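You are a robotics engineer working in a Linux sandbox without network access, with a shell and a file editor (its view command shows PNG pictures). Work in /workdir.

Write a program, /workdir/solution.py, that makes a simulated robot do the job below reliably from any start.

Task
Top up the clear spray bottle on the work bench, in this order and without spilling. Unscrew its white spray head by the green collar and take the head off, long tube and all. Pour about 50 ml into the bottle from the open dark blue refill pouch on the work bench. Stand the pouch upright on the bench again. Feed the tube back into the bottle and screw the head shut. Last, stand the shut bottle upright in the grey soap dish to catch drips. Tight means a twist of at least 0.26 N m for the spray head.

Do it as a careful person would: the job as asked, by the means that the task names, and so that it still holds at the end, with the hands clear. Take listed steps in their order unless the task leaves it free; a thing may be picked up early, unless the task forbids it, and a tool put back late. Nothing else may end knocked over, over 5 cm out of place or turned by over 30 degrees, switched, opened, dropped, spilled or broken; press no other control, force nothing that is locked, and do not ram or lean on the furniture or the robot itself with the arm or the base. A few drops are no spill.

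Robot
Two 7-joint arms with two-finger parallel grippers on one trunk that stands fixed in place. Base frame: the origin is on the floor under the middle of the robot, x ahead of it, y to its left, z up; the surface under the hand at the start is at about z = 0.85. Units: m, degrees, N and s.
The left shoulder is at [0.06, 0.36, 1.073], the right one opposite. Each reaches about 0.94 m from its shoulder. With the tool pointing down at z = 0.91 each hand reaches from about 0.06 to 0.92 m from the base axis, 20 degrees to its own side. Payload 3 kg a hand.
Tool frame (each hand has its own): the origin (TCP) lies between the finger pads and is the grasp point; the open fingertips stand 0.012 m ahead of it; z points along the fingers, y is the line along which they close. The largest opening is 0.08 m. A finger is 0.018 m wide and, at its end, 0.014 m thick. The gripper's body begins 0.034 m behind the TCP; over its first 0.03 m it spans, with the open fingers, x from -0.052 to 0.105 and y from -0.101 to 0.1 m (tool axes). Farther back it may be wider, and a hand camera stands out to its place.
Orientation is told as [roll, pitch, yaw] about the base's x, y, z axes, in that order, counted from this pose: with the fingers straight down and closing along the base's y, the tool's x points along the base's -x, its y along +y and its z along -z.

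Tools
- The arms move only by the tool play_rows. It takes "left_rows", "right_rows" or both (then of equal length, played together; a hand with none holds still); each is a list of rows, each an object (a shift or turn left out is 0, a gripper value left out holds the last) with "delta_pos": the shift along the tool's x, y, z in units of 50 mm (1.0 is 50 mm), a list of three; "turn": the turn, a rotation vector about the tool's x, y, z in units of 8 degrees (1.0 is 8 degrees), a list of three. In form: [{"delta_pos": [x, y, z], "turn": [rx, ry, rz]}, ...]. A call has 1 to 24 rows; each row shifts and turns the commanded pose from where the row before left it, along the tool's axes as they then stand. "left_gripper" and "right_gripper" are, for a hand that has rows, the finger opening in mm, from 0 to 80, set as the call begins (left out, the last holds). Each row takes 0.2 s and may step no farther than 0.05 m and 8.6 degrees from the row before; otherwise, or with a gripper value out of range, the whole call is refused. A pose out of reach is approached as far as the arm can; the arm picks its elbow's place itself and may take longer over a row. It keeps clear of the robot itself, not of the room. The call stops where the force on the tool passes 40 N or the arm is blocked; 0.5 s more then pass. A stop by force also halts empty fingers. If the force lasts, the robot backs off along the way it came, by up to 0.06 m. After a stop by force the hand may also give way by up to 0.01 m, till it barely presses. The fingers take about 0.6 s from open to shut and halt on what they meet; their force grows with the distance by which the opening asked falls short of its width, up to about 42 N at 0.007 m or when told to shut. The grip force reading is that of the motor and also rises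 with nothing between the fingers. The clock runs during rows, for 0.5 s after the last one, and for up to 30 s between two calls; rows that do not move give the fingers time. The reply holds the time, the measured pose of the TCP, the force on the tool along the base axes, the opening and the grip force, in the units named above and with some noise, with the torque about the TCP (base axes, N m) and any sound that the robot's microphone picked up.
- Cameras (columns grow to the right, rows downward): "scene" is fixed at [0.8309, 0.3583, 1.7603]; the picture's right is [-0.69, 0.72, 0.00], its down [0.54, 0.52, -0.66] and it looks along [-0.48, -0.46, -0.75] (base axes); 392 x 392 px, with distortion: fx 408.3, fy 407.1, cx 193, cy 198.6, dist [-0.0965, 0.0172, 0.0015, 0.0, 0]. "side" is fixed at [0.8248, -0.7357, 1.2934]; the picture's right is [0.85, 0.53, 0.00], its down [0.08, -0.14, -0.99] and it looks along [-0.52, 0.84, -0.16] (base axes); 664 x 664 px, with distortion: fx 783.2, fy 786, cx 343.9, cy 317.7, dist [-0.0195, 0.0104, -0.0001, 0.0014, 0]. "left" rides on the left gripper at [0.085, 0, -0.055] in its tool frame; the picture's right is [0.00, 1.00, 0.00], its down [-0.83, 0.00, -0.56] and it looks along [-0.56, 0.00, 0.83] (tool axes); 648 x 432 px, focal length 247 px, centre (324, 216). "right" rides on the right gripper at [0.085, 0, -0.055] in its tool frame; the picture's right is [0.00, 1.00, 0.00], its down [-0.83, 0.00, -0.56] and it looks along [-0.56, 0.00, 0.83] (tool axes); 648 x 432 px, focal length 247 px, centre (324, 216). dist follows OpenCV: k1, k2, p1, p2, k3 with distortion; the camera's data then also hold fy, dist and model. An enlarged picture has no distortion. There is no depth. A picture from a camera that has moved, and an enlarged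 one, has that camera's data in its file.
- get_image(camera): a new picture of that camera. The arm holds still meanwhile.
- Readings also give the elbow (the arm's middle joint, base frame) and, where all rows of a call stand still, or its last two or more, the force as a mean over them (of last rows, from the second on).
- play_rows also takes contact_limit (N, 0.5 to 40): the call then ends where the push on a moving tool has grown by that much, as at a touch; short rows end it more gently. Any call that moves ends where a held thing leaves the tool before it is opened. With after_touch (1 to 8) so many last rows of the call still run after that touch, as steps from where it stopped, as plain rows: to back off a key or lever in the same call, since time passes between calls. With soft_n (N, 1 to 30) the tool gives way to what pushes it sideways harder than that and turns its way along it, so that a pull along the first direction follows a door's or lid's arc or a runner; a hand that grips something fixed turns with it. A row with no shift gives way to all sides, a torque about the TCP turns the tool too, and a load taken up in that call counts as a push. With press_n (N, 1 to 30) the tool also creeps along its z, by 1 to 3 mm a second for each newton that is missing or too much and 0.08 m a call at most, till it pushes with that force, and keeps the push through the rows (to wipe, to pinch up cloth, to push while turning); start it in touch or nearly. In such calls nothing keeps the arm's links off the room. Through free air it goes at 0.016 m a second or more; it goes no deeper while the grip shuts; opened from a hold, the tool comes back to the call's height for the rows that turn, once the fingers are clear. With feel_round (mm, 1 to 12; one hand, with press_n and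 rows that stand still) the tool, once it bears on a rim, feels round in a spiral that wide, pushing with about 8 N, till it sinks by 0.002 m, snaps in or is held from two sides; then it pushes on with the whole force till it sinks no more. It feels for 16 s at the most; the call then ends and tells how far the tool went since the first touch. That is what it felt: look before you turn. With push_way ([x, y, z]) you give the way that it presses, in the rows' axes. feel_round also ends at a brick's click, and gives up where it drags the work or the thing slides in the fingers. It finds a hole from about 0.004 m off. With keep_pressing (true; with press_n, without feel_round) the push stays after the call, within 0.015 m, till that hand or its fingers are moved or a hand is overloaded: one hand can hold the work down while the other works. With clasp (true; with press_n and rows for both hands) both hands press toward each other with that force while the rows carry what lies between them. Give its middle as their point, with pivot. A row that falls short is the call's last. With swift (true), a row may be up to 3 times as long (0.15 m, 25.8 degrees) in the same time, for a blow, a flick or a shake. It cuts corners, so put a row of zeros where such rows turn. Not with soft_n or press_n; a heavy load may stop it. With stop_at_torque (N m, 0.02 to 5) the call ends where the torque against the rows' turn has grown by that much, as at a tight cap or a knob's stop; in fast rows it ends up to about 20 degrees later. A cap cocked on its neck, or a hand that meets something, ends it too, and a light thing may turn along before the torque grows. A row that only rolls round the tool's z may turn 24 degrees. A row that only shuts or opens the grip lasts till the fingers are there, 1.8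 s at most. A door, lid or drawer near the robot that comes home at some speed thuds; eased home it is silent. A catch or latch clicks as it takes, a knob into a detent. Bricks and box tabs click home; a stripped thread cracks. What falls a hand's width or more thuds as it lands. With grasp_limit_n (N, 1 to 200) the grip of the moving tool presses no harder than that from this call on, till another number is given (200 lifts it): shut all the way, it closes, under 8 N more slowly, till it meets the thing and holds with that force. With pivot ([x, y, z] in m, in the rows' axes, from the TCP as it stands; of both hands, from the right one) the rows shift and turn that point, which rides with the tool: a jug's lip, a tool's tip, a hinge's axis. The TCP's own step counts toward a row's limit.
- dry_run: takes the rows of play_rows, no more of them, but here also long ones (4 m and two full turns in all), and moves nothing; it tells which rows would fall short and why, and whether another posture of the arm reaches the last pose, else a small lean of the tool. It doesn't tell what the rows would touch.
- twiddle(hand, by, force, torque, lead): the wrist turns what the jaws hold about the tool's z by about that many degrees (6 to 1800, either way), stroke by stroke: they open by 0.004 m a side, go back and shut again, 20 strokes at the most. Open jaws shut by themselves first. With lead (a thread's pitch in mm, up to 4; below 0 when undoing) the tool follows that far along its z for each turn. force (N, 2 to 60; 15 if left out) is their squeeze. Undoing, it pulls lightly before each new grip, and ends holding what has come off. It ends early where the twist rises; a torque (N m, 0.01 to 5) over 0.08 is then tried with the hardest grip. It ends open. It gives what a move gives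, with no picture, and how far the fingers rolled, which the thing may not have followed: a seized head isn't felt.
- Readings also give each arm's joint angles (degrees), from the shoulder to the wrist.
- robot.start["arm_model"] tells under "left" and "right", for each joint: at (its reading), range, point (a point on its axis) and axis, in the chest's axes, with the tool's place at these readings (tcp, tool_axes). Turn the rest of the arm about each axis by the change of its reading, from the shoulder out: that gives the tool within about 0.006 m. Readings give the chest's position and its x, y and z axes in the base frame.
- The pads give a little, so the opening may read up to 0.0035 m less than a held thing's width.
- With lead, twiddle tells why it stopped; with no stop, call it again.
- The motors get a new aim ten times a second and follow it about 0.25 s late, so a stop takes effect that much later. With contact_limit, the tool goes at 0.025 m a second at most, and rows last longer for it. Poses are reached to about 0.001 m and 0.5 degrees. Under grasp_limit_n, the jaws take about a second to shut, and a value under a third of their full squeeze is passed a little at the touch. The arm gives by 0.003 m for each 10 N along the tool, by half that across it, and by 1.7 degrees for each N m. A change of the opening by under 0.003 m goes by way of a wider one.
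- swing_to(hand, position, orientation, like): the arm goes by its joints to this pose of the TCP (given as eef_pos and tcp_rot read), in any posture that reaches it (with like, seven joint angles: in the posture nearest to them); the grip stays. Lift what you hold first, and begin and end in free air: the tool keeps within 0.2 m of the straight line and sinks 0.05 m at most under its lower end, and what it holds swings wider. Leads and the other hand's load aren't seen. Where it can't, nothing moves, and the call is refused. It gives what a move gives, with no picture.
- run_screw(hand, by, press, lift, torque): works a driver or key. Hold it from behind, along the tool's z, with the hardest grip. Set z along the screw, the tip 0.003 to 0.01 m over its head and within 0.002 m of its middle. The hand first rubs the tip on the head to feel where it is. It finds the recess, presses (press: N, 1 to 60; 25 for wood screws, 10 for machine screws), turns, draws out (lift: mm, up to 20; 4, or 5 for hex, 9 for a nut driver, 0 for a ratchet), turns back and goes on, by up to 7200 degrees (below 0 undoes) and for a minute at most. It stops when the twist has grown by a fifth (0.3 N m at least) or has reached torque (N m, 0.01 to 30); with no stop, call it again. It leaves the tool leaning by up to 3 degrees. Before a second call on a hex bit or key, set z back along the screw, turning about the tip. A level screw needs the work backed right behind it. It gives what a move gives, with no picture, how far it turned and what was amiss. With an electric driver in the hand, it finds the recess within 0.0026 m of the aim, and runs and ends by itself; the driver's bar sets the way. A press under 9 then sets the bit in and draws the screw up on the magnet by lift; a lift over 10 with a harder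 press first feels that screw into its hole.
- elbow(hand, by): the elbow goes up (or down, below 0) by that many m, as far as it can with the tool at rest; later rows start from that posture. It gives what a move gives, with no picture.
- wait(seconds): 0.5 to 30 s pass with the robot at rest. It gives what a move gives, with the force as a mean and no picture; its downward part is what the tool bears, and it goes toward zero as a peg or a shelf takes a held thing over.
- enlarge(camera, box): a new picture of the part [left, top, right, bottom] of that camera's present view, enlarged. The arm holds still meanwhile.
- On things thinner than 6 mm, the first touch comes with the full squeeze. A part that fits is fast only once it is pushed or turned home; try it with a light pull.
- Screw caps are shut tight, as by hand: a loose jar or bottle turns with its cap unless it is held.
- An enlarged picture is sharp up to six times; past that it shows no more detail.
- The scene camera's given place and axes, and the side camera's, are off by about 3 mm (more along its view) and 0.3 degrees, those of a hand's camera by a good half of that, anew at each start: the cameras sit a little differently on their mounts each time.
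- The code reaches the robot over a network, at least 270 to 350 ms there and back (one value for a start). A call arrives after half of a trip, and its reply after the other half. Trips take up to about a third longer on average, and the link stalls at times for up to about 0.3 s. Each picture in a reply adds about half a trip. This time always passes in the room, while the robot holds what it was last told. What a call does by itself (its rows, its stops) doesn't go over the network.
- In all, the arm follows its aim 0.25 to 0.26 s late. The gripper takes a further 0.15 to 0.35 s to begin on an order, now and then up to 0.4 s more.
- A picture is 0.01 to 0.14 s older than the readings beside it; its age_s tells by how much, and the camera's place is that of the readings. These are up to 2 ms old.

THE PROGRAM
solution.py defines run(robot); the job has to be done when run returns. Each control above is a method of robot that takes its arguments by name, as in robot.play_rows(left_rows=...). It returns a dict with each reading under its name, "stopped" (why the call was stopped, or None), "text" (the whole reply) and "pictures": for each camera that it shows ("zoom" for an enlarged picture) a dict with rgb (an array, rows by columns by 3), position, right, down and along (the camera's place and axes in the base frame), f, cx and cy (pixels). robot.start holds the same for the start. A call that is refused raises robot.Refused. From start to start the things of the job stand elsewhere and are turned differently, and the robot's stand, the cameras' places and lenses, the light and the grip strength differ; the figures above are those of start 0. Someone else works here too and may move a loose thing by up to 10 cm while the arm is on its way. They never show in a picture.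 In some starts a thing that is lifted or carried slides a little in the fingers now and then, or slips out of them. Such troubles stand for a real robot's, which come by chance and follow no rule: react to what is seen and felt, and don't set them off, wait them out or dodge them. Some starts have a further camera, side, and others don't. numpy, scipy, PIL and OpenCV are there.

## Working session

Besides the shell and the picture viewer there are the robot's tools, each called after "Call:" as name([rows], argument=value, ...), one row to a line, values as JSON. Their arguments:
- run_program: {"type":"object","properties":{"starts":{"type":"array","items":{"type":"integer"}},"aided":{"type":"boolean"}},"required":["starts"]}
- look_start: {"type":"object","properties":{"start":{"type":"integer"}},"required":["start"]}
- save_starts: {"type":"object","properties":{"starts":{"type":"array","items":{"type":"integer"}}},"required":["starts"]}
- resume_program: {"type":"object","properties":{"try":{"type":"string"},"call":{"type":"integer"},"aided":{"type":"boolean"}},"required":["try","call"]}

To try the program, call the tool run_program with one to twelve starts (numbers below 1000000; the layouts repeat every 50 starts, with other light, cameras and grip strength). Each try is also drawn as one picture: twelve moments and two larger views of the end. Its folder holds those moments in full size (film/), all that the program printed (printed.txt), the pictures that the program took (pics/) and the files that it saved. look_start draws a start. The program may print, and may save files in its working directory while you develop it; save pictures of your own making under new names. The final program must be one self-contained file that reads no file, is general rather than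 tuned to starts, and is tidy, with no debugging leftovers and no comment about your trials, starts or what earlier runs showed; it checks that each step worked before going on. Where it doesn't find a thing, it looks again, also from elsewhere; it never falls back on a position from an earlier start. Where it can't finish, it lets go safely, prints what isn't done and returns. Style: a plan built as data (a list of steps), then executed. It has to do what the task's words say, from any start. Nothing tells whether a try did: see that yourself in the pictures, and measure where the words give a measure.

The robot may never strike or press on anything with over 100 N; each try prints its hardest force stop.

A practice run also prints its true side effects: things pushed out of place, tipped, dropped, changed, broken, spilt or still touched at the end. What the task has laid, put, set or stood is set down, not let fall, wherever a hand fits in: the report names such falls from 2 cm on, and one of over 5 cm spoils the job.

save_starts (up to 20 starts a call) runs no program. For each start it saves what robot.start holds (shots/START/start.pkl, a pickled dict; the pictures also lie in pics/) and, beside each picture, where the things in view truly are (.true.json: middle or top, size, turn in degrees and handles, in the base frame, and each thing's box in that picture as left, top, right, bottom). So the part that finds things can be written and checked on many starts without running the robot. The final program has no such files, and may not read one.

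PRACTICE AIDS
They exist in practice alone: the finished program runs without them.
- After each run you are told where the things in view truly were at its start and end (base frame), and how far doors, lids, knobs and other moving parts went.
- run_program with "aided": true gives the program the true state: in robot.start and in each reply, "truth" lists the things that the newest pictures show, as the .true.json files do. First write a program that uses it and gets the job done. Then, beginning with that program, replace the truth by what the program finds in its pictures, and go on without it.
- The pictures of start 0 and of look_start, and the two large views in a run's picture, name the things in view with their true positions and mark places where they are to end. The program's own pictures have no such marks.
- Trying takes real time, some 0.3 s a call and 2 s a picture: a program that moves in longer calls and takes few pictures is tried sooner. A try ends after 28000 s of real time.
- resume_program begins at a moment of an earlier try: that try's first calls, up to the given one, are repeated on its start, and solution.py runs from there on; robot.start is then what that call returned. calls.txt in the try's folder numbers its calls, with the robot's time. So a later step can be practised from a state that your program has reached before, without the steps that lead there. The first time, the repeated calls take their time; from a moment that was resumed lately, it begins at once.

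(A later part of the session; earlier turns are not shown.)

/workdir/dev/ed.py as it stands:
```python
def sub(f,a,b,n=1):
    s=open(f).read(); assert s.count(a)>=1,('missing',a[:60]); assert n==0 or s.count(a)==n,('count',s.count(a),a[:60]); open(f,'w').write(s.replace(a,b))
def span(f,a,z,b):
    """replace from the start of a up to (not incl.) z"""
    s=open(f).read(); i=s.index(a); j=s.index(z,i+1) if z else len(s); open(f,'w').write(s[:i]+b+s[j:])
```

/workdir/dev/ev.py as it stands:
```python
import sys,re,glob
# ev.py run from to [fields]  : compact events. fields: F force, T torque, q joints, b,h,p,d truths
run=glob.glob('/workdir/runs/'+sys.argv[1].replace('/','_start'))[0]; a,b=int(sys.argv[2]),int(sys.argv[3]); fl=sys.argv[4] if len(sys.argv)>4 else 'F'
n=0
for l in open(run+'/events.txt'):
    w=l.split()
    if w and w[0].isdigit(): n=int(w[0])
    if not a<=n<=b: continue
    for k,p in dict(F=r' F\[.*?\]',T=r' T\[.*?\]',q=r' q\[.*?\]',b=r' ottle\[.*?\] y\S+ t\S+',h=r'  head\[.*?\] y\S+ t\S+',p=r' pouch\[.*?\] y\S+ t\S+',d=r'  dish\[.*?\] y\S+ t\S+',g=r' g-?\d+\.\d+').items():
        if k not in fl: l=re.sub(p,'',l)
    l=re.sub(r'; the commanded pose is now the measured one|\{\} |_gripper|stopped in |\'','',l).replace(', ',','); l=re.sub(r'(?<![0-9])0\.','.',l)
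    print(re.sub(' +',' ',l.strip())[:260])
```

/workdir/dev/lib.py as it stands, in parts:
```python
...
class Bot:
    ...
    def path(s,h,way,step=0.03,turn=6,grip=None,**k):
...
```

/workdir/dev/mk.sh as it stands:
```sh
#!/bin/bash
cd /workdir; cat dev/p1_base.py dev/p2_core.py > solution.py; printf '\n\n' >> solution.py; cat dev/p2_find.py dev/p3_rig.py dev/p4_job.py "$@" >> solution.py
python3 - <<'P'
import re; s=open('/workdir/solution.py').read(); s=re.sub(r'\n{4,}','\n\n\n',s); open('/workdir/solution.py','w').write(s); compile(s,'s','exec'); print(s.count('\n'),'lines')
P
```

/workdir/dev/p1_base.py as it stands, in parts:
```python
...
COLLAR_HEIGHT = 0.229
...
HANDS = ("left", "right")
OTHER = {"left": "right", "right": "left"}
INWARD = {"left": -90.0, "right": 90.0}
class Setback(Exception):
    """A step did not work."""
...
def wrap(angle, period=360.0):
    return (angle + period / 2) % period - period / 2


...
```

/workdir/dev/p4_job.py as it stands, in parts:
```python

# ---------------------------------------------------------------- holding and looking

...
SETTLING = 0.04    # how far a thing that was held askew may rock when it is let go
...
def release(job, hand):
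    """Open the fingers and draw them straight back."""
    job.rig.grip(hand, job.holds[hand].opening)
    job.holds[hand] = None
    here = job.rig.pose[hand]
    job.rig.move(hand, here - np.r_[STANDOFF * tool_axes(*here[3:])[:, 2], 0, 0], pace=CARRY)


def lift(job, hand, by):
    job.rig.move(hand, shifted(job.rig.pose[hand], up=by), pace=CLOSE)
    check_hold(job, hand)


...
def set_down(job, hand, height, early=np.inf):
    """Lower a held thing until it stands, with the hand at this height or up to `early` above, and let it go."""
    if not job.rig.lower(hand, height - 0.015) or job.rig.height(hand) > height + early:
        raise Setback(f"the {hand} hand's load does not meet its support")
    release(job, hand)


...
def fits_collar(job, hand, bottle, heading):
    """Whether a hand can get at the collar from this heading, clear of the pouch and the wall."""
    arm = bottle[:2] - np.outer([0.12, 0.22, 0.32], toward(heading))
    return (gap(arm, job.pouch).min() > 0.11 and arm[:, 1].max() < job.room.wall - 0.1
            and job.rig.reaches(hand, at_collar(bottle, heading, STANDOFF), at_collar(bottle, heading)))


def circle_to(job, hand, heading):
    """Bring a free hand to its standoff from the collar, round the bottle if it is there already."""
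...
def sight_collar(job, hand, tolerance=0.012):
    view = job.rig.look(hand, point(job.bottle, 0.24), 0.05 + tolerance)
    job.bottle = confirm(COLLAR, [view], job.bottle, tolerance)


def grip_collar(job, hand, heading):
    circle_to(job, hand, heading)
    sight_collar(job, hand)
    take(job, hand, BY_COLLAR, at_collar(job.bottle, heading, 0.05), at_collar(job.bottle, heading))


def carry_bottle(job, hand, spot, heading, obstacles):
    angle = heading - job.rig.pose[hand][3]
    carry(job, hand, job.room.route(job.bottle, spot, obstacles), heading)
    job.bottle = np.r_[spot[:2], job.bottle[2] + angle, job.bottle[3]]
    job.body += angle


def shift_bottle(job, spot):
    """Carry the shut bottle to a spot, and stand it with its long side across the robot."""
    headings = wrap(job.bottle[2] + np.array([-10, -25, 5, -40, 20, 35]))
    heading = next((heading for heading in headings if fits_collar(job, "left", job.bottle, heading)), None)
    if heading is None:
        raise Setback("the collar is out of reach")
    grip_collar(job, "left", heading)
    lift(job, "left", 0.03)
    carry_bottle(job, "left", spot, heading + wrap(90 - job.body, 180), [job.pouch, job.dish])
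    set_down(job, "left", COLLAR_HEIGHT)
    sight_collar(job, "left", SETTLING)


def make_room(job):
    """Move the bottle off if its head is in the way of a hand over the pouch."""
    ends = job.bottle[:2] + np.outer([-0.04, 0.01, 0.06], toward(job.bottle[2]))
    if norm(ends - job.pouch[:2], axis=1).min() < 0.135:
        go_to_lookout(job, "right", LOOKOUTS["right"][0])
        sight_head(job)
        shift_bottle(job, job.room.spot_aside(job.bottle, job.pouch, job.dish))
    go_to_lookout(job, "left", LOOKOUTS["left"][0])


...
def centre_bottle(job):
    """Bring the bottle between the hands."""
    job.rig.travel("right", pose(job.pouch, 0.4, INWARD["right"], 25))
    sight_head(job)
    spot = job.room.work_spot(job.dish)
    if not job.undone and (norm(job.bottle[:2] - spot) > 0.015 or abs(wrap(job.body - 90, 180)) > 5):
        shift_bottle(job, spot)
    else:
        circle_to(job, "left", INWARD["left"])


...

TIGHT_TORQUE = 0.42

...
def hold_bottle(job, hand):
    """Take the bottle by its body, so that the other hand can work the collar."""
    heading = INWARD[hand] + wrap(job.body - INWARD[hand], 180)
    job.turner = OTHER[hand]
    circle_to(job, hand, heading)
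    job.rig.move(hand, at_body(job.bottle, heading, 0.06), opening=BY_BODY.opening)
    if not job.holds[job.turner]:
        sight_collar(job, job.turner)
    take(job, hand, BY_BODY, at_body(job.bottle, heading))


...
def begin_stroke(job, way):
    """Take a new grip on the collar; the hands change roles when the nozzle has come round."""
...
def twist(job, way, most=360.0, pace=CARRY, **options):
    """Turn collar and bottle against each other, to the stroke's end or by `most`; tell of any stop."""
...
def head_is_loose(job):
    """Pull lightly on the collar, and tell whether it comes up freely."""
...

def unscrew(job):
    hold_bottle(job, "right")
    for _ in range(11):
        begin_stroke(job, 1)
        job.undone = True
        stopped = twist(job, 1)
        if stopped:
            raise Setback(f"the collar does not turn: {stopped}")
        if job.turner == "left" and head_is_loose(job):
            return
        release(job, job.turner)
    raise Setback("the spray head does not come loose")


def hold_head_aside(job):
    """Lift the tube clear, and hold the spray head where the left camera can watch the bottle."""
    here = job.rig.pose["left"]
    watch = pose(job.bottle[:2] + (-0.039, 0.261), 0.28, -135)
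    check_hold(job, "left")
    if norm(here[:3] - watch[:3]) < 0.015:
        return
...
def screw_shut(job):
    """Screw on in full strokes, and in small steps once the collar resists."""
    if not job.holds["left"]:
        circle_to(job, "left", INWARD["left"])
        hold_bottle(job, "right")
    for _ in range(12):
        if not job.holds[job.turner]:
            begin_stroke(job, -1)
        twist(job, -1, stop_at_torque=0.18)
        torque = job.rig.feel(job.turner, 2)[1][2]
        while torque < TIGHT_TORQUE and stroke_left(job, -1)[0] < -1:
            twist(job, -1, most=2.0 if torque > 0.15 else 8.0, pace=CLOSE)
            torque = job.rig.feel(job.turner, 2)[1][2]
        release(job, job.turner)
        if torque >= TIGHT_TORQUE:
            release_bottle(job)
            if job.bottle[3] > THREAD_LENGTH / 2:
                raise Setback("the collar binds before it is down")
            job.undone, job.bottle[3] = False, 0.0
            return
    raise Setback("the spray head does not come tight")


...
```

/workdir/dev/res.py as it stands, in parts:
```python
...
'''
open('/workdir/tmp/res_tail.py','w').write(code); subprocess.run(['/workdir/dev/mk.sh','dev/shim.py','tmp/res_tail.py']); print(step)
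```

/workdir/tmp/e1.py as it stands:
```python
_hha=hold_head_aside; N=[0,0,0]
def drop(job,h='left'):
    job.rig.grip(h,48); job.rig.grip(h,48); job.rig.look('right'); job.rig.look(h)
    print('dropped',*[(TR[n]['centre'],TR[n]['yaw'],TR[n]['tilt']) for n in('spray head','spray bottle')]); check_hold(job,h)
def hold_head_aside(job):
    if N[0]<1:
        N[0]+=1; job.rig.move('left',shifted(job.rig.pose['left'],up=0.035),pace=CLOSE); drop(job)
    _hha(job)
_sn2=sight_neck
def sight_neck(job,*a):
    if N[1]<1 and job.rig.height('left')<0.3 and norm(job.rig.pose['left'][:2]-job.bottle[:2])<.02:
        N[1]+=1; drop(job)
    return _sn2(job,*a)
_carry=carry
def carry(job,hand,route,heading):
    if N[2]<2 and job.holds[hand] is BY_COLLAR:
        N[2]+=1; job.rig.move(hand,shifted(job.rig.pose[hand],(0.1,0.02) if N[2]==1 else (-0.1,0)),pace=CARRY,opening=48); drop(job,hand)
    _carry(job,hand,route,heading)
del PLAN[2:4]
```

```bash
cd /workdir; dev/mk.sh; python3 dev/ev.py 022/12 110 193 bhg | grep -v "dry\|SEE dish\|SEE pouch" | awk '!/^[0-9]/ || $1<119 || ($1>140 && $1<154) || $1>178' | cut -c1-165;  python3 dev/ev.py 022/12 180 186 qF | cut -c1-130
```

```text
1342 lines
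110 235.0 L [.4553,.0907,1.1225] w.0321 g44.2 | ottle[.454,.09,.969] y-119.0 t1 head[.456,.09,1.045] y-9.0 t0
111 236.4 {left: 48,grasp_limit_n: 200} L [.4553,.0907,1.1224] w.048 g.1 | ottle[.454,.09,.969] y-119.0 t1 head[.451,.097,1.005] y-29.0 t6
112 237.6 {left: 48,grasp_limit_n: 200} L [.4553,.0907,1.1224] w.048 g.1 | ottle[.454,.09,.969] y-119.0 t1 head[.451,.097,1.005] y-29.0 t6
>> dropped ([.451,.097,1.005],-29.0,6) ([.454,.09,.969],-119.0,1)
>> Setback: the left hand has lost its hold.
115 239.8 {left: 48,grasp_limit_n: 200} L [.4553,.0907,1.1224] w.048 g.1 | ottle[.454,.09,.969] y-119.0 t1 head[.451,.097,1.005] y-29.0 t6
116 241.8 L [.4088,.1564,1.1231] w.048 g.0 | ottle[.454,.09,.969] y-119.0 t1 head[.452,.097,1.005] y-29.0 t6
117 244.6 R [.4533,.0714,.9598] w.05 g33.7 | ottle[.453,.089,.969] y-89.0 t1 head[.454,.089,1.004] y.0 t1
118 246.0 {right: 80,grasp_limit_n: 200} R [.4533,.0714,.9598] w.0799 g.0 | ottle[.452,.088,.969] y-89.0 t0 head[.453,.088,1.003] y.0 t0
SEE loose [4,5,6,7] [.4528,.0873,.5599,.0055] .51 err [-.2,-.7] 1
== make_room 127
== park_pouch 128
== centre_bottle 128
SEE head [8] [.4533,.0889,-.001,.0055] .33 err [.3,.9] 0
== unscrew 132
SEE collar [9] [.4529,.0903,-.001,.0055] .52 err [-.1,2.3] 0
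SEE collar [10] [.4529,.0878,-.001,.0055] .52 err [-.1,-.2] 0
142 305.7 {left: 80} L [.4532,.1064,.9599] w.0799 g.0 | ottle[.453,.088,.969] y-89.0 t0 head[.453,.088,1.003] y.0 t0
143 308.1 {left: 0,grasp_limit_n: 35} L [.4531,.1066,.9598] w.0496 g32.6 | ottle[.453,.088,.969] y-89.0 t0 head[.454,.088,1.003] y.0 t0
144 310.9 L [.444,.1039,.9598] w.0496 g32.3 | ottle[.453,.088,.969] y-60.0 t0 head[.454,.088,1.003] y30.0 t0
145 312.9 R [.4185,.0154,1.0838] w.0802 g.1 | ottle[.453,.088,.969] y-60.0 t0 head[.454,.088,1.003] y30.0 t0
SEE collar [11] [.4542,.0877,29.999,.0055] .48 err [.2,-.3] 0
147 316.3 {right: 48} R [.454,.0875,1.0837] w.0478 g.0 | ottle[.453,.088,.969] y-60.0 t0 head[.454,.088,1.003] y30.0 t0
148 318.4 {right: 0,grasp_limit_n: 200} R [.4539,.0874,1.0839] w.0325 g44.0 | ottle[.454,.088,.969] y-60.0 t0 head[.454,.088,1.004] y30.0 t0
149 322.7 L [.4523,.108,.9598] w.0112 g.0 R [.4543,.0873,1.0843] w.0323 g43.2 STOP row 18 (left hand): the held thing left the tool | ottle[.469,.067,.973] y-20.0 t1
>> Setback: the left hand has lost its hold.
150 324.1 {contact_limit: 2.5} R [.454,.0874,1.084] w.0323 g43.3 STOP row 3 (right hand): the force on the tool changed by as much as was asked; the commanded pose n
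151 325.7 {right: 48,grasp_limit_n: 200} R [.454,.0874,1.084] w.0484 g.0 | ottle[.471,.068,.972] y-12.0 t10 head[.468,.074,1.006] y72.0 t10
152 327.8 R [.4944,.0183,1.085] w.0484 g.0 | ottle[.484,.052,.969] y-13.0 t0 head[.485,.053,1.003] y72.0 t0
153 329.2 L [.4522,.1078,.9607] w.0 g4.3 | ottle[.484,.052,.969] y-13.0 t0 head[.485,.053,1.003] y72.0 t0
SEE loose [12,13,14,15] [.485,.0516,72.9213,.0061] .6 err [.0,-1.4] 1
SEE bottle [12,13,14,15] [.4857,.0515,347.2856,.0] .32 err [1.7,-.5] 0
== make_room 163
== park_pouch 164
== centre_bottle 176
179 391.9 L [.3864,.1511,1.249] w.08 g.0 | ottle[.484,.052,.969] y-13.0 t0 head[.485,.053,1.003] y72.0 t0
SEE head [18] [.4855,.0525,75.879,.0061] .44 err [.5,-.5] 4
181 395.2 L [.4857,.1333,1.0849] w.08 g.1 | ottle[.484,.052,.969] y-13.0 t0 head[.485,.053,1.003] y72.0 t0
== unscrew 181
182 398.7 R [.5522,.0047,1.2495] w.0338 g.1 | ottle[.484,.052,.969] y-13.0 t0 head[.485,.053,1.003] y72.0 t0
>> Setback: the right hand cannot reach its goal.
183 403.9 {left: 80} L [.3603,.3797,1.4195] w.08 g.1 {the right forearm leant on something,up to 8 N: } | ottle[.484,.052,.969] y-13.0 t0 head[.485,.053,1.003] y72.0
185 405.7 {right: 80} R [.5421,-.0141,1.2578] w.0799 g.1 STOP row 3 (right hand): the arm was blocked (hand on something outside) {the right wrist leant on something
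>> Setback: a move of the right hand was stopped: row 3 (right hand): the arm was blocked (hand on something outside).
186 407.1 {left: 80} L [.36,.3795,1.4199] w.08 g.0 {stops so far: 1} | ottle[.484,.052,.969] y-13.0 t0 head[.485,.053,1.003] y72.0 t0
188 408.9 {right: 80} R [.5371,-.026,1.252] w.0799 g.0 STOP row 3 (right hand): the arm was blocked (hand on something outside) {the right wrist leant on something,u
>> Setback: a move of the right hand was stopped: row 3 (right hand): the arm was blocked (hand on something outside).
189 410.3 {left: 80} L [.3604,.3794,1.4198] w.08 g.0 {the right wrist leant on something,up to 9 N: ,stops so far: 2} | ottle[.484,.052,.969] y-13.0 t0 head[.485,.05
191 412.0 {right: 80} R [.5332,-.0346,1.2466] w.0799 g.1 STOP row 3 (right hand): the arm was blocked {the right wrist leant on something,up to 31 N: ,stops so far: 
>> Setback: a move of the right hand was stopped: row 3 (right hand): the arm was blocked.
>> Not done: unscrew the spray head and take it off; feed the tube back into the bottle; screw the spray head shut; stand the bottle in the soap dish; take the hands
192 413.4 {left: 80} L [.3603,.3795,1.4198] w.08 g.0 {the right wrist leant on something,up to 10 N: ,stops so far: 3} | ottle[.484,.052,.969] y-13.0 t0 head[.485,.0
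193 414.7 {right: 80} R [.5296,-.0422,1.2422] w.0799 g.1 STOP row 3 (right hand): the arm was blocked (hand on something outside) {the right wrist leant on something
>> The hands stay where they are: a move of the right hand was stopped: row 3 (right hand): the arm was blocked (hand on something outside).
181 395.2 L [.4857,.1333,1.0849] F[-.9,-.7,-.5] w.08 q[43,-6,-40,144,91,84,40] |
== unscrew 181
182 398.7 R [.5522,.0047,1.2495] F[.2,-.9,-.3] w.0338 q[10,62,29,29,65,138,92] |
>> Setback: the right hand cannot reach its goal.
183 403.9 {left: 80} L [.3603,.3797,1.4195] F[.3,.1,.4] w.08 q[55,-33,-31,88,-15,130,21] {the right forearm leant on something,up 
185 405.7 {right: 80} R [.5421,-.0141,1.2578] F[.7,-.2,-.6] w.0799 q[7,53,26,40,62,139,85] STOP row 3 (right hand): the arm was bl
>> Setback: a move of the right hand was stopped: row 3 (right hand): the arm was blocked (hand on something outside).
186 407.1 {left: 80} L [.36,.3795,1.4199] F[-.7,.5,.5] w.08 q[55,-33,-31,88,-15,130,21] {stops so far: 1} |
```

```bash
cd /workdir; cat > tmp/edit.py <<'E'
import sys; sys.path.insert(0,'/workdir/dev')
from ed import *
B,F,R,J=[f'/workdir/dev/{n}.py' for n in('p1_base','p2_find','p3_rig','p4_job')]
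span(J,'def shift_bottle','def make_room','''def shift_bottle(job, spot):
    """Carry the bottle to a spot by its collar, and stand it with its long side across the robot."""
    turn = wrap(90 - job.body, 180)
    for hand, aside in product(HANDS, (-10, -25, 5, -40, 20, 35)):
        heading = wrap(job.bottle[2] + aside)
        handy = max(abs(heading - INWARD[hand]), abs(heading + turn - INWARD[hand])) < 60
        if handy and fits_collar(job, hand, job.bottle, heading):
            grip_collar(job, hand, heading)
            lift(job, hand, 0.03)
            carry_bottle(job, hand, spot, heading + turn, [job.pouch, job.dish])
            set_down(job, hand, COLLAR_HEIGHT)
            sight_collar(job, hand, SETTLING)
            return
    raise Setback("the collar is out of reach")


''')
span(J,'    if not job.undone and (norm','# ------','''    slack = 4 if job.undone else 1
    if norm(job.bottle[:2] - spot) > 0.015 * slack or abs(wrap(job.body - 90, 180)) > 5 * slack:
        shift_bottle(job, spot)
    circle_to(job, "left", INWARD["left"])


''')
sub(J,'''    job.turner = OTHER[hand]
''','''    if abs(heading - INWARD[hand]) > 35:
        raise Setback("the bottle stands too far askew to be held")
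    job.turner = OTHER[hand]
''')
span(J,'def unscrew','def hold_head_aside','''def unscrew(job):
    """Undo the collar stroke by stroke. One that was loosened before is first run into its thread."""
    hold_bottle(job, "right")
    if job.undone:
        begin_stroke(job, -1)
        twist(job, -1, stop_at_torque=SNUG_TORQUE)
        release(job, job.turner)
    for _ in range(11):
        begin_stroke(job, 1)
        job.undone = True
        stopped = twist(job, 1, stop_at_torque=JAM_TORQUE)
        if stopped:
            raise Setback(f"the collar does not turn: {stopped}")
        if job.turner == "left" and head_is_loose(job):
            return
        release(job, job.turner)
    raise Setback("the spray head does not come loose")


''')
sub(J,'TIGHT_TORQUE = 0.42','SNUG_TORQUE, TIGHT_TORQUE, JAM_TORQUE = 0.18, 0.42, 0.8')
sub(J,'stop_at_torque=0.18','stop_at_torque=SNUG_TORQUE')
E
python3 tmp/edit.py; python3 dev/res.py 020/12 106 tmp/e1.py
```

```text
1457 lines
take_head_off
```

Call:
resume_program(try="020_start12", call=106, aided=true)

```text
start 12: the program ran to its end; ended at 535 s after 124 calls; force stops 0; side effects: none; picture: runs/023_start12/film.png
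truly, at the start (base frame, m): spray bottle middle [0.368, 0.1, 0.969], turned -90.0 degrees; open refill pouch middle [0.41, -0.22, 0.975], turned -94.0 degrees; bench top top [0.585, -0.02, 0.85], turned -90.0 degrees; soap dish middle [0.437, -0.025, 0.862], turned -8.0 degrees; spray head middle [0.368, 0.099, 0.999], turned -90.0 degrees; spray nozzle middle [0.368, 0.052, 1.12], turned to 90.0 degrees (shut 0.0, open 90.0); trigger middle [0.368, 0.066, 1.088], turned to -0.0 degrees (shut 0.0, open 19.0); measuring jug middle [0.579, -0.27, 0.922], turned -120.0 degrees
truly, at the end (base frame, m): spray bottle middle [0.451, 0.088, 0.969], turned -89.0 degrees; open refill pouch middle [0.39, -0.35, 0.975], turned 80.0 degrees; bench top top [0.585, -0.02, 0.85], turned -90.0 degrees; soap dish middle [0.437, -0.025, 0.862], turned -8.0 degrees; spray head middle [0.451, 0.096, 1.02], turned -70.0 degrees
truly, parts that move: spray nozzle turns from 0 (shut) to 90 (open) degrees: 90 at the start, 90 to 90 on the way, 90 at the end; trigger turns from 0 (shut) to 19 (open) degrees: -0 at the start, -0 to -0 on the way, -0 at the end; middle bench drawer slides from 0 (shut) to 340 (open) mm: 0 at the start, 0 to 0 on the way, 0 at the end; left bench drawer slides from 0 (shut) to 340 (open) mm: 0 at the start, 0 to 0 on the way, 0 at the end
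114 dropped ([0.448, 0.093, 1.005], -28.0, 6) ([0.454, 0.09, 0.969], -119.0, 1)
114 Setback: the left hand has lost its hold.
171 dropped ([0.451, 0.096, 1.02], -70.0, 15) ([0.451, 0.088, 0.969], -89.0, 0)
171 Setback: the left hand has lost its hold.
184 Setback: the spray head is not seen where it was expected.
195 Setback: the spray head is not seen where it was expected.
206 Setback: the spray head is not seen where it was expected.
217 Setback: the spray head is not seen where it was expected.
228 Setback: the spray head is not seen where it was expected.
228 Not done: feed the tube back into the bottle; screw the spray head shut; stand the bottle in the soap dish; take the hands away
```

```bash
cd /workdir; wc -l dev/*.py; cat dev/mk.sh; cat dev/p1_base.py dev/p2_core.py
```

```text
    34 dev/data.py
     5 dev/ed.py
    12 dev/ev.py
   127 dev/lib.py
    42 dev/mock.py
    13 dev/mont.py
    98 dev/p1_base.py
   131 dev/p2_core.py
   272 dev/p2_find.py
   126 dev/p3_rig.py
   727 dev/p4_job.py
   532 dev/p4_old.py
    20 dev/reach.py
    16 dev/reach2.py
    20 dev/rect.py
    34 dev/res.py
    62 dev/shim.py
    73 dev/shim_truth.py
    22 dev/slides.py
    12 dev/summ.py
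    25 dev/t_cal.py
    18 dev/t_find.py
    16 dev/t_misc.py
    29 dev/t_pad.py
    15 dev/t_room.py
    13 dev/t_room0.py
    12 dev/weigh.py
  2506 total
#!/bin/bash
cd /workdir; cat dev/p1_base.py dev/p2_core.py > solution.py; printf '\n\n' >> solution.py; cat dev/p2_find.py dev/p3_rig.py dev/p4_job.py "$@" >> solution.py
python3 - <<'P'
import re; s=open('/workdir/solution.py').read(); s=re.sub(r'\n{4,}','\n\n\n',s); open('/workdir/solution.py','w').write(s); compile(s,'s','exec'); print(s.count('\n'),'lines')
P
"""Top up a spray bottle from a refill pouch with a two-armed robot.

Units are metres, degrees and newtons, and heights count from the bench top.
A hand's pose is [x, y, z, heading, dip]: the fingers point along the heading,
tipped down by the dip, and close along a level line. The job is the list PLAN
at the end of this file.
"""
from itertools import product
from typing import NamedTuple

import cv2
import numpy as np
from numpy.linalg import norm
from scipy import ndimage, optimize
from scipy.spatial.transform import Rotation

BENCH = 0.85
UP = np.array([0.0, 0.0, 1.0])

# The spray bottle and its head.
COLLAR_HEIGHT = 0.229
MOUTH_HEIGHT = 0.238
TUBE_LENGTH = 0.217        # from the collar's middle
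TUBE_BEND = 0.008          # of the tip, toward the nozzle
TUBE_CLEAR = MOUTH_HEIGHT + TUBE_LENGTH + 0.04
THREAD_PITCH = 0.0032
THREAD_LENGTH = 0.004      # how far the head rises until it is loose

# The pouch: distances from its middle toward its mouth, and heights.
POUCH_LIP = np.array([0.063, 0.0, 0.2345])
POUR_PINCH = (-0.043, 0.232)
LIFT_PINCH = 0.235

DISH_FLOOR = 0.009

# Paces, as shares of the longest row that the robot takes.
FREE, CARRY, CLOSE, CREEP = 0.9, 0.45, 0.22, 0.04

HANDS = ("left", "right")
OTHER = {"left": "right", "right": "left"}
INWARD = {"left": -90.0, "right": 90.0}


class Setback(Exception):
    """A step did not work."""


# ---------------------------------------------------------------- geometry

def toward(heading):
    """The level unit vector (x, y) of a heading."""
    return np.array([np.cos(np.radians(heading)), np.sin(np.radians(heading))])


def heading_of(vector):
    return np.degrees(np.arctan2(vector[1], vector[0]))


def wrap(angle, period=360.0):
    return (angle + period / 2) % period - period / 2


def point(place, height):
    return np.array([place[0], place[1], BENCH + height])


def tool_axes(heading, dip):
    along = np.r_[toward(heading) * np.cos(np.radians(dip)), -np.sin(np.radians(dip))]
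    across = np.r_[toward(heading - 90), 0.0]
    return np.column_stack([np.cross(across, along), across, along])


def pose(place, height, heading, dip=0.0, back=0.0):
    """A hand's pose over a place, or `back` short of it."""
    return np.r_[point(place[:2] - back * toward(heading), height), heading, dip]


def shifted(start, by=(0.0, 0.0), up=0.0):
    return start + np.r_[by, up, 0.0, 0.0]


def at_height(start, height):
    return shifted(start, up=BENCH + height - start[2])


def aloft(start):
    """A pose raised, if need be, until the whole hand is above the spray head."""
    return at_height(start, max(start[2] - BENCH, 0.31 + 0.09 * abs(np.cos(np.radians(start[4])))))


def arc(start, centre, angle, rise=0.0):
    """The poses of a hand that swings round an upright axis."""
    reach = start[:2] - centre[:2]
    return [np.r_[centre[:2] + norm(reach) * toward(heading_of(reach) + share * angle),
                  start[2] + share * rise, start[3] + share * angle, start[4]]
            for share in np.linspace(0, 1, 17)[1:]]


# ---------------------------------------------------------------- pictures

def ramp(value, low, high):
    return np.clip((value - low) / (high - low), 0, 1)


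class View:
    """One picture with its camera, and maps of what its pixels look like."""

    def __init__(self, picture, balance, offset):
        self.axes = np.array([picture["right"], picture["down"], picture["along"]])
        self.position = picture["position"] + offset @ self.axes
        self.focal = picture["f"]
        self.centre = np.array([picture["cx"], picture["cy"]]) - 0.5
        self.rgb = cv2.GaussianBlur(np.float32(picture["rgb"] * balance), (0, 0), 0.6)
        self.maps = {}

    def feature(self, name):
        hue, saturation, value = cv2.split(cv2.cvtColor(self.rgb + 0.03, cv2.COLOR_RGB2HSV))
        if name == "light":
            return np.log(self.rgb[..., 0] + 0.1)
        if name == "dark":
            return ramp(value, 0.75, 0.35)
        if name == "green":
            return ramp(abs(hue - 160), 28, 16) * ramp(saturation, 0.15, 0.6)
        if name == "blue":
            return ramp(abs(hue - 204), 20, 12) * ramp(saturation, 0.1, 0.35)
        if name == "line":
            light = self.blurred("light", 0)
            width = 2 * round(self.focal / 100) + 3
            return ramp(cv2.morphologyEx(light, cv2.MORPH_TOPHAT, np.ones((width, width))), 0.05, 0.6)
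        if name == "bare":
            levels = cv2.GaussianBlur(np.log(self.rgb + 0.1), (0, 0), 0.8)
            edges = np.hypot(*np.gradient(levels, axis=(0, 1))).max(axis=2) > 0.03
            busy = cv2.morphologyEx(np.uint8(edges | (saturation > 0.3)), cv2.MORPH_CLOSE, np.ones((11, 11)))
            patches = ndimage.label(busy == 0)[0]
            return np.float32((busy == 0) & (np.bincount(patches.ravel())[patches] > 5000))
        # Clear plastic and the grey dish are a shade bluer than the bench and the walls.
        tint = cv2.GaussianBlur(self.rgb[..., 2] - self.rgb[..., 0], (0, 0), 0.8)
        if name == "clear":
            return ramp(tint - np.median(tint), -0.03, 0.17)
        ground = cv2.medianBlur(np.uint8(255 * ramp(tint, -0.2, 0.2)), 121) / 255 * 0.4 - 0.2
        return np.float32(ramp((tint - ground) / value, 0.015, 0.075) * ramp(saturation, 0.3, 0.2))

    def blurred(self, name, blur):
        if (name, blur) not in self.maps:
            self.maps[name, blur] = (cv2.GaussianBlur(self.blurred(name, 0), (0, 0), blur)
                                     if blur else self.feature(name))
        return self.maps[name, blur]

    def project(self, points):
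        local = (points - self.position) @ self.axes.T
        return self.centre + self.focal * local[..., :2] / np.maximum(local[..., 2:], 0.01)

    def pixels(self, length, at):
        """Roughly how many pixels a length covers at a point, and at least one."""
        count = length * self.focal / max((at - self.position) @ self.axes[2], 0.05)
        return 2 ** (round(2 * np.log2(np.clip(count, 1, 45))) / 2)

    def read(self, name, pixels, blur=0, outside=0.0):
        return ndimage.map_coordinates(self.blurred(name, blur), [pixels[..., 1], pixels[..., 0]],
                                       order=1, cval=outside)

    def sample(self, name, points, slack):
        """The mean of a feature over a set of points, or over each of many sets."""
        blur = self.pixels(slack, points.reshape(-1, 3).mean(axis=0))
        return self.read(name, self.project(points), blur).mean(axis=-1)

    def contrast(self, name, shape, slack):
        """How much more of a feature lies inside a convex shape's outline than outside, all round."""
        reach = self.pixels(slack, shape[0])
        corners = cv2.convexHull(np.float32(self.project(shape)))[:, 0]
        sides = np.roll(corners, -1, axis=0) - corners
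        lengths = norm(sides, axis=1) + 1e-6
        ends = np.cumsum(lengths)
        along = (np.arange(120) + 0.5) / 120 * ends[-1]
        side = np.searchsorted(ends, along)
        ahead = (sides / lengths[:, None])[side]
        spots = corners[side] + ahead * (along - (ends - lengths)[side])[:, None]
        out = reach * ahead[:, ::-1] * [1, -1]
        inner, outer = self.read(name, np.stack([spots - out, spots + out]), 0.6 * reach, np.nan)
        return np.nan_to_num(inner - outer).mean()


def refine(score, seeds, freedom, slacks):
    """Climb from each seed to the best score(values, slack), with less and less slack; give the best values."""
    def climb(values):
        for slack in slacks:
            steps = slack * np.diag(freedom)[np.flatnonzero(freedom)]
            simplex = np.vstack([np.zeros(len(steps)), np.eye(len(steps))])
            best = optimize.minimize(
                lambda change: -score(values + change @ steps, slack), simplex[0], method="Nelder-Mead",
                options={"initial_simplex": simplex, "xatol": 0.06, "fatol": 1, "maxfev": 250})
            values = values + best.x @ steps
        return values

    return max(map(climb, seeds), key=lambda values: score(values, slacks[-1]))


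# The corners of a wide open finger's dark pad, in the tool's axes.
PAD = np.array([[5, 51.4, 12.4], [5, 40.8, 12.4], [-7, 40.2, 12], [-13, 42, -2.9],
                [-13, 50.3, -3.5], [5, 51.4, -2.5]]) / 1000


class Camera:
    """A hand's camera: its colour cast and its true seat, both taken from its first picture."""

    def __init__(self, picture, tool, axes):
        self.balance = 1 / np.median(picture["rgb"].reshape(-1, 3), axis=0)
        in_tool = {key: axes.T @ picture[key] for key in ("right", "down", "along")}
        in_tool["position"] = axes.T @ (picture["position"] - tool)
        self.mount = View({**picture, **in_tool}, self.balance, np.zeros(3))

        def score(offset, slack):
            return sum(self.mount.contrast("dark", pad - offset @ self.mount.axes, slack)
                       for pad in (PAD, PAD * [1, -1, 1]))

        self.offset = refine(score, [np.zeros(3)], (1, 1, 1), (0.0015, 0.0005))

    def view(self, picture):
        return View(picture, self.balance, self.offset)

    def box(self, at, span):
        """The part of the picture that shows `span` to all sides of a point in the tool's axes."""
        size = np.array(self.mount.rgb.shape[1::-1])
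        depth = max((at - self.mount.position) @ self.mount.axes[2], 0.05)
        half = size / 2 * np.clip(2 * span * self.mount.focal / depth / size[1], 1 / 6, 0.9)
        middle = np.clip(self.mount.project(at), half, size - half)
        return [int(edge) for edge in np.r_[middle - half, middle + half]]
```

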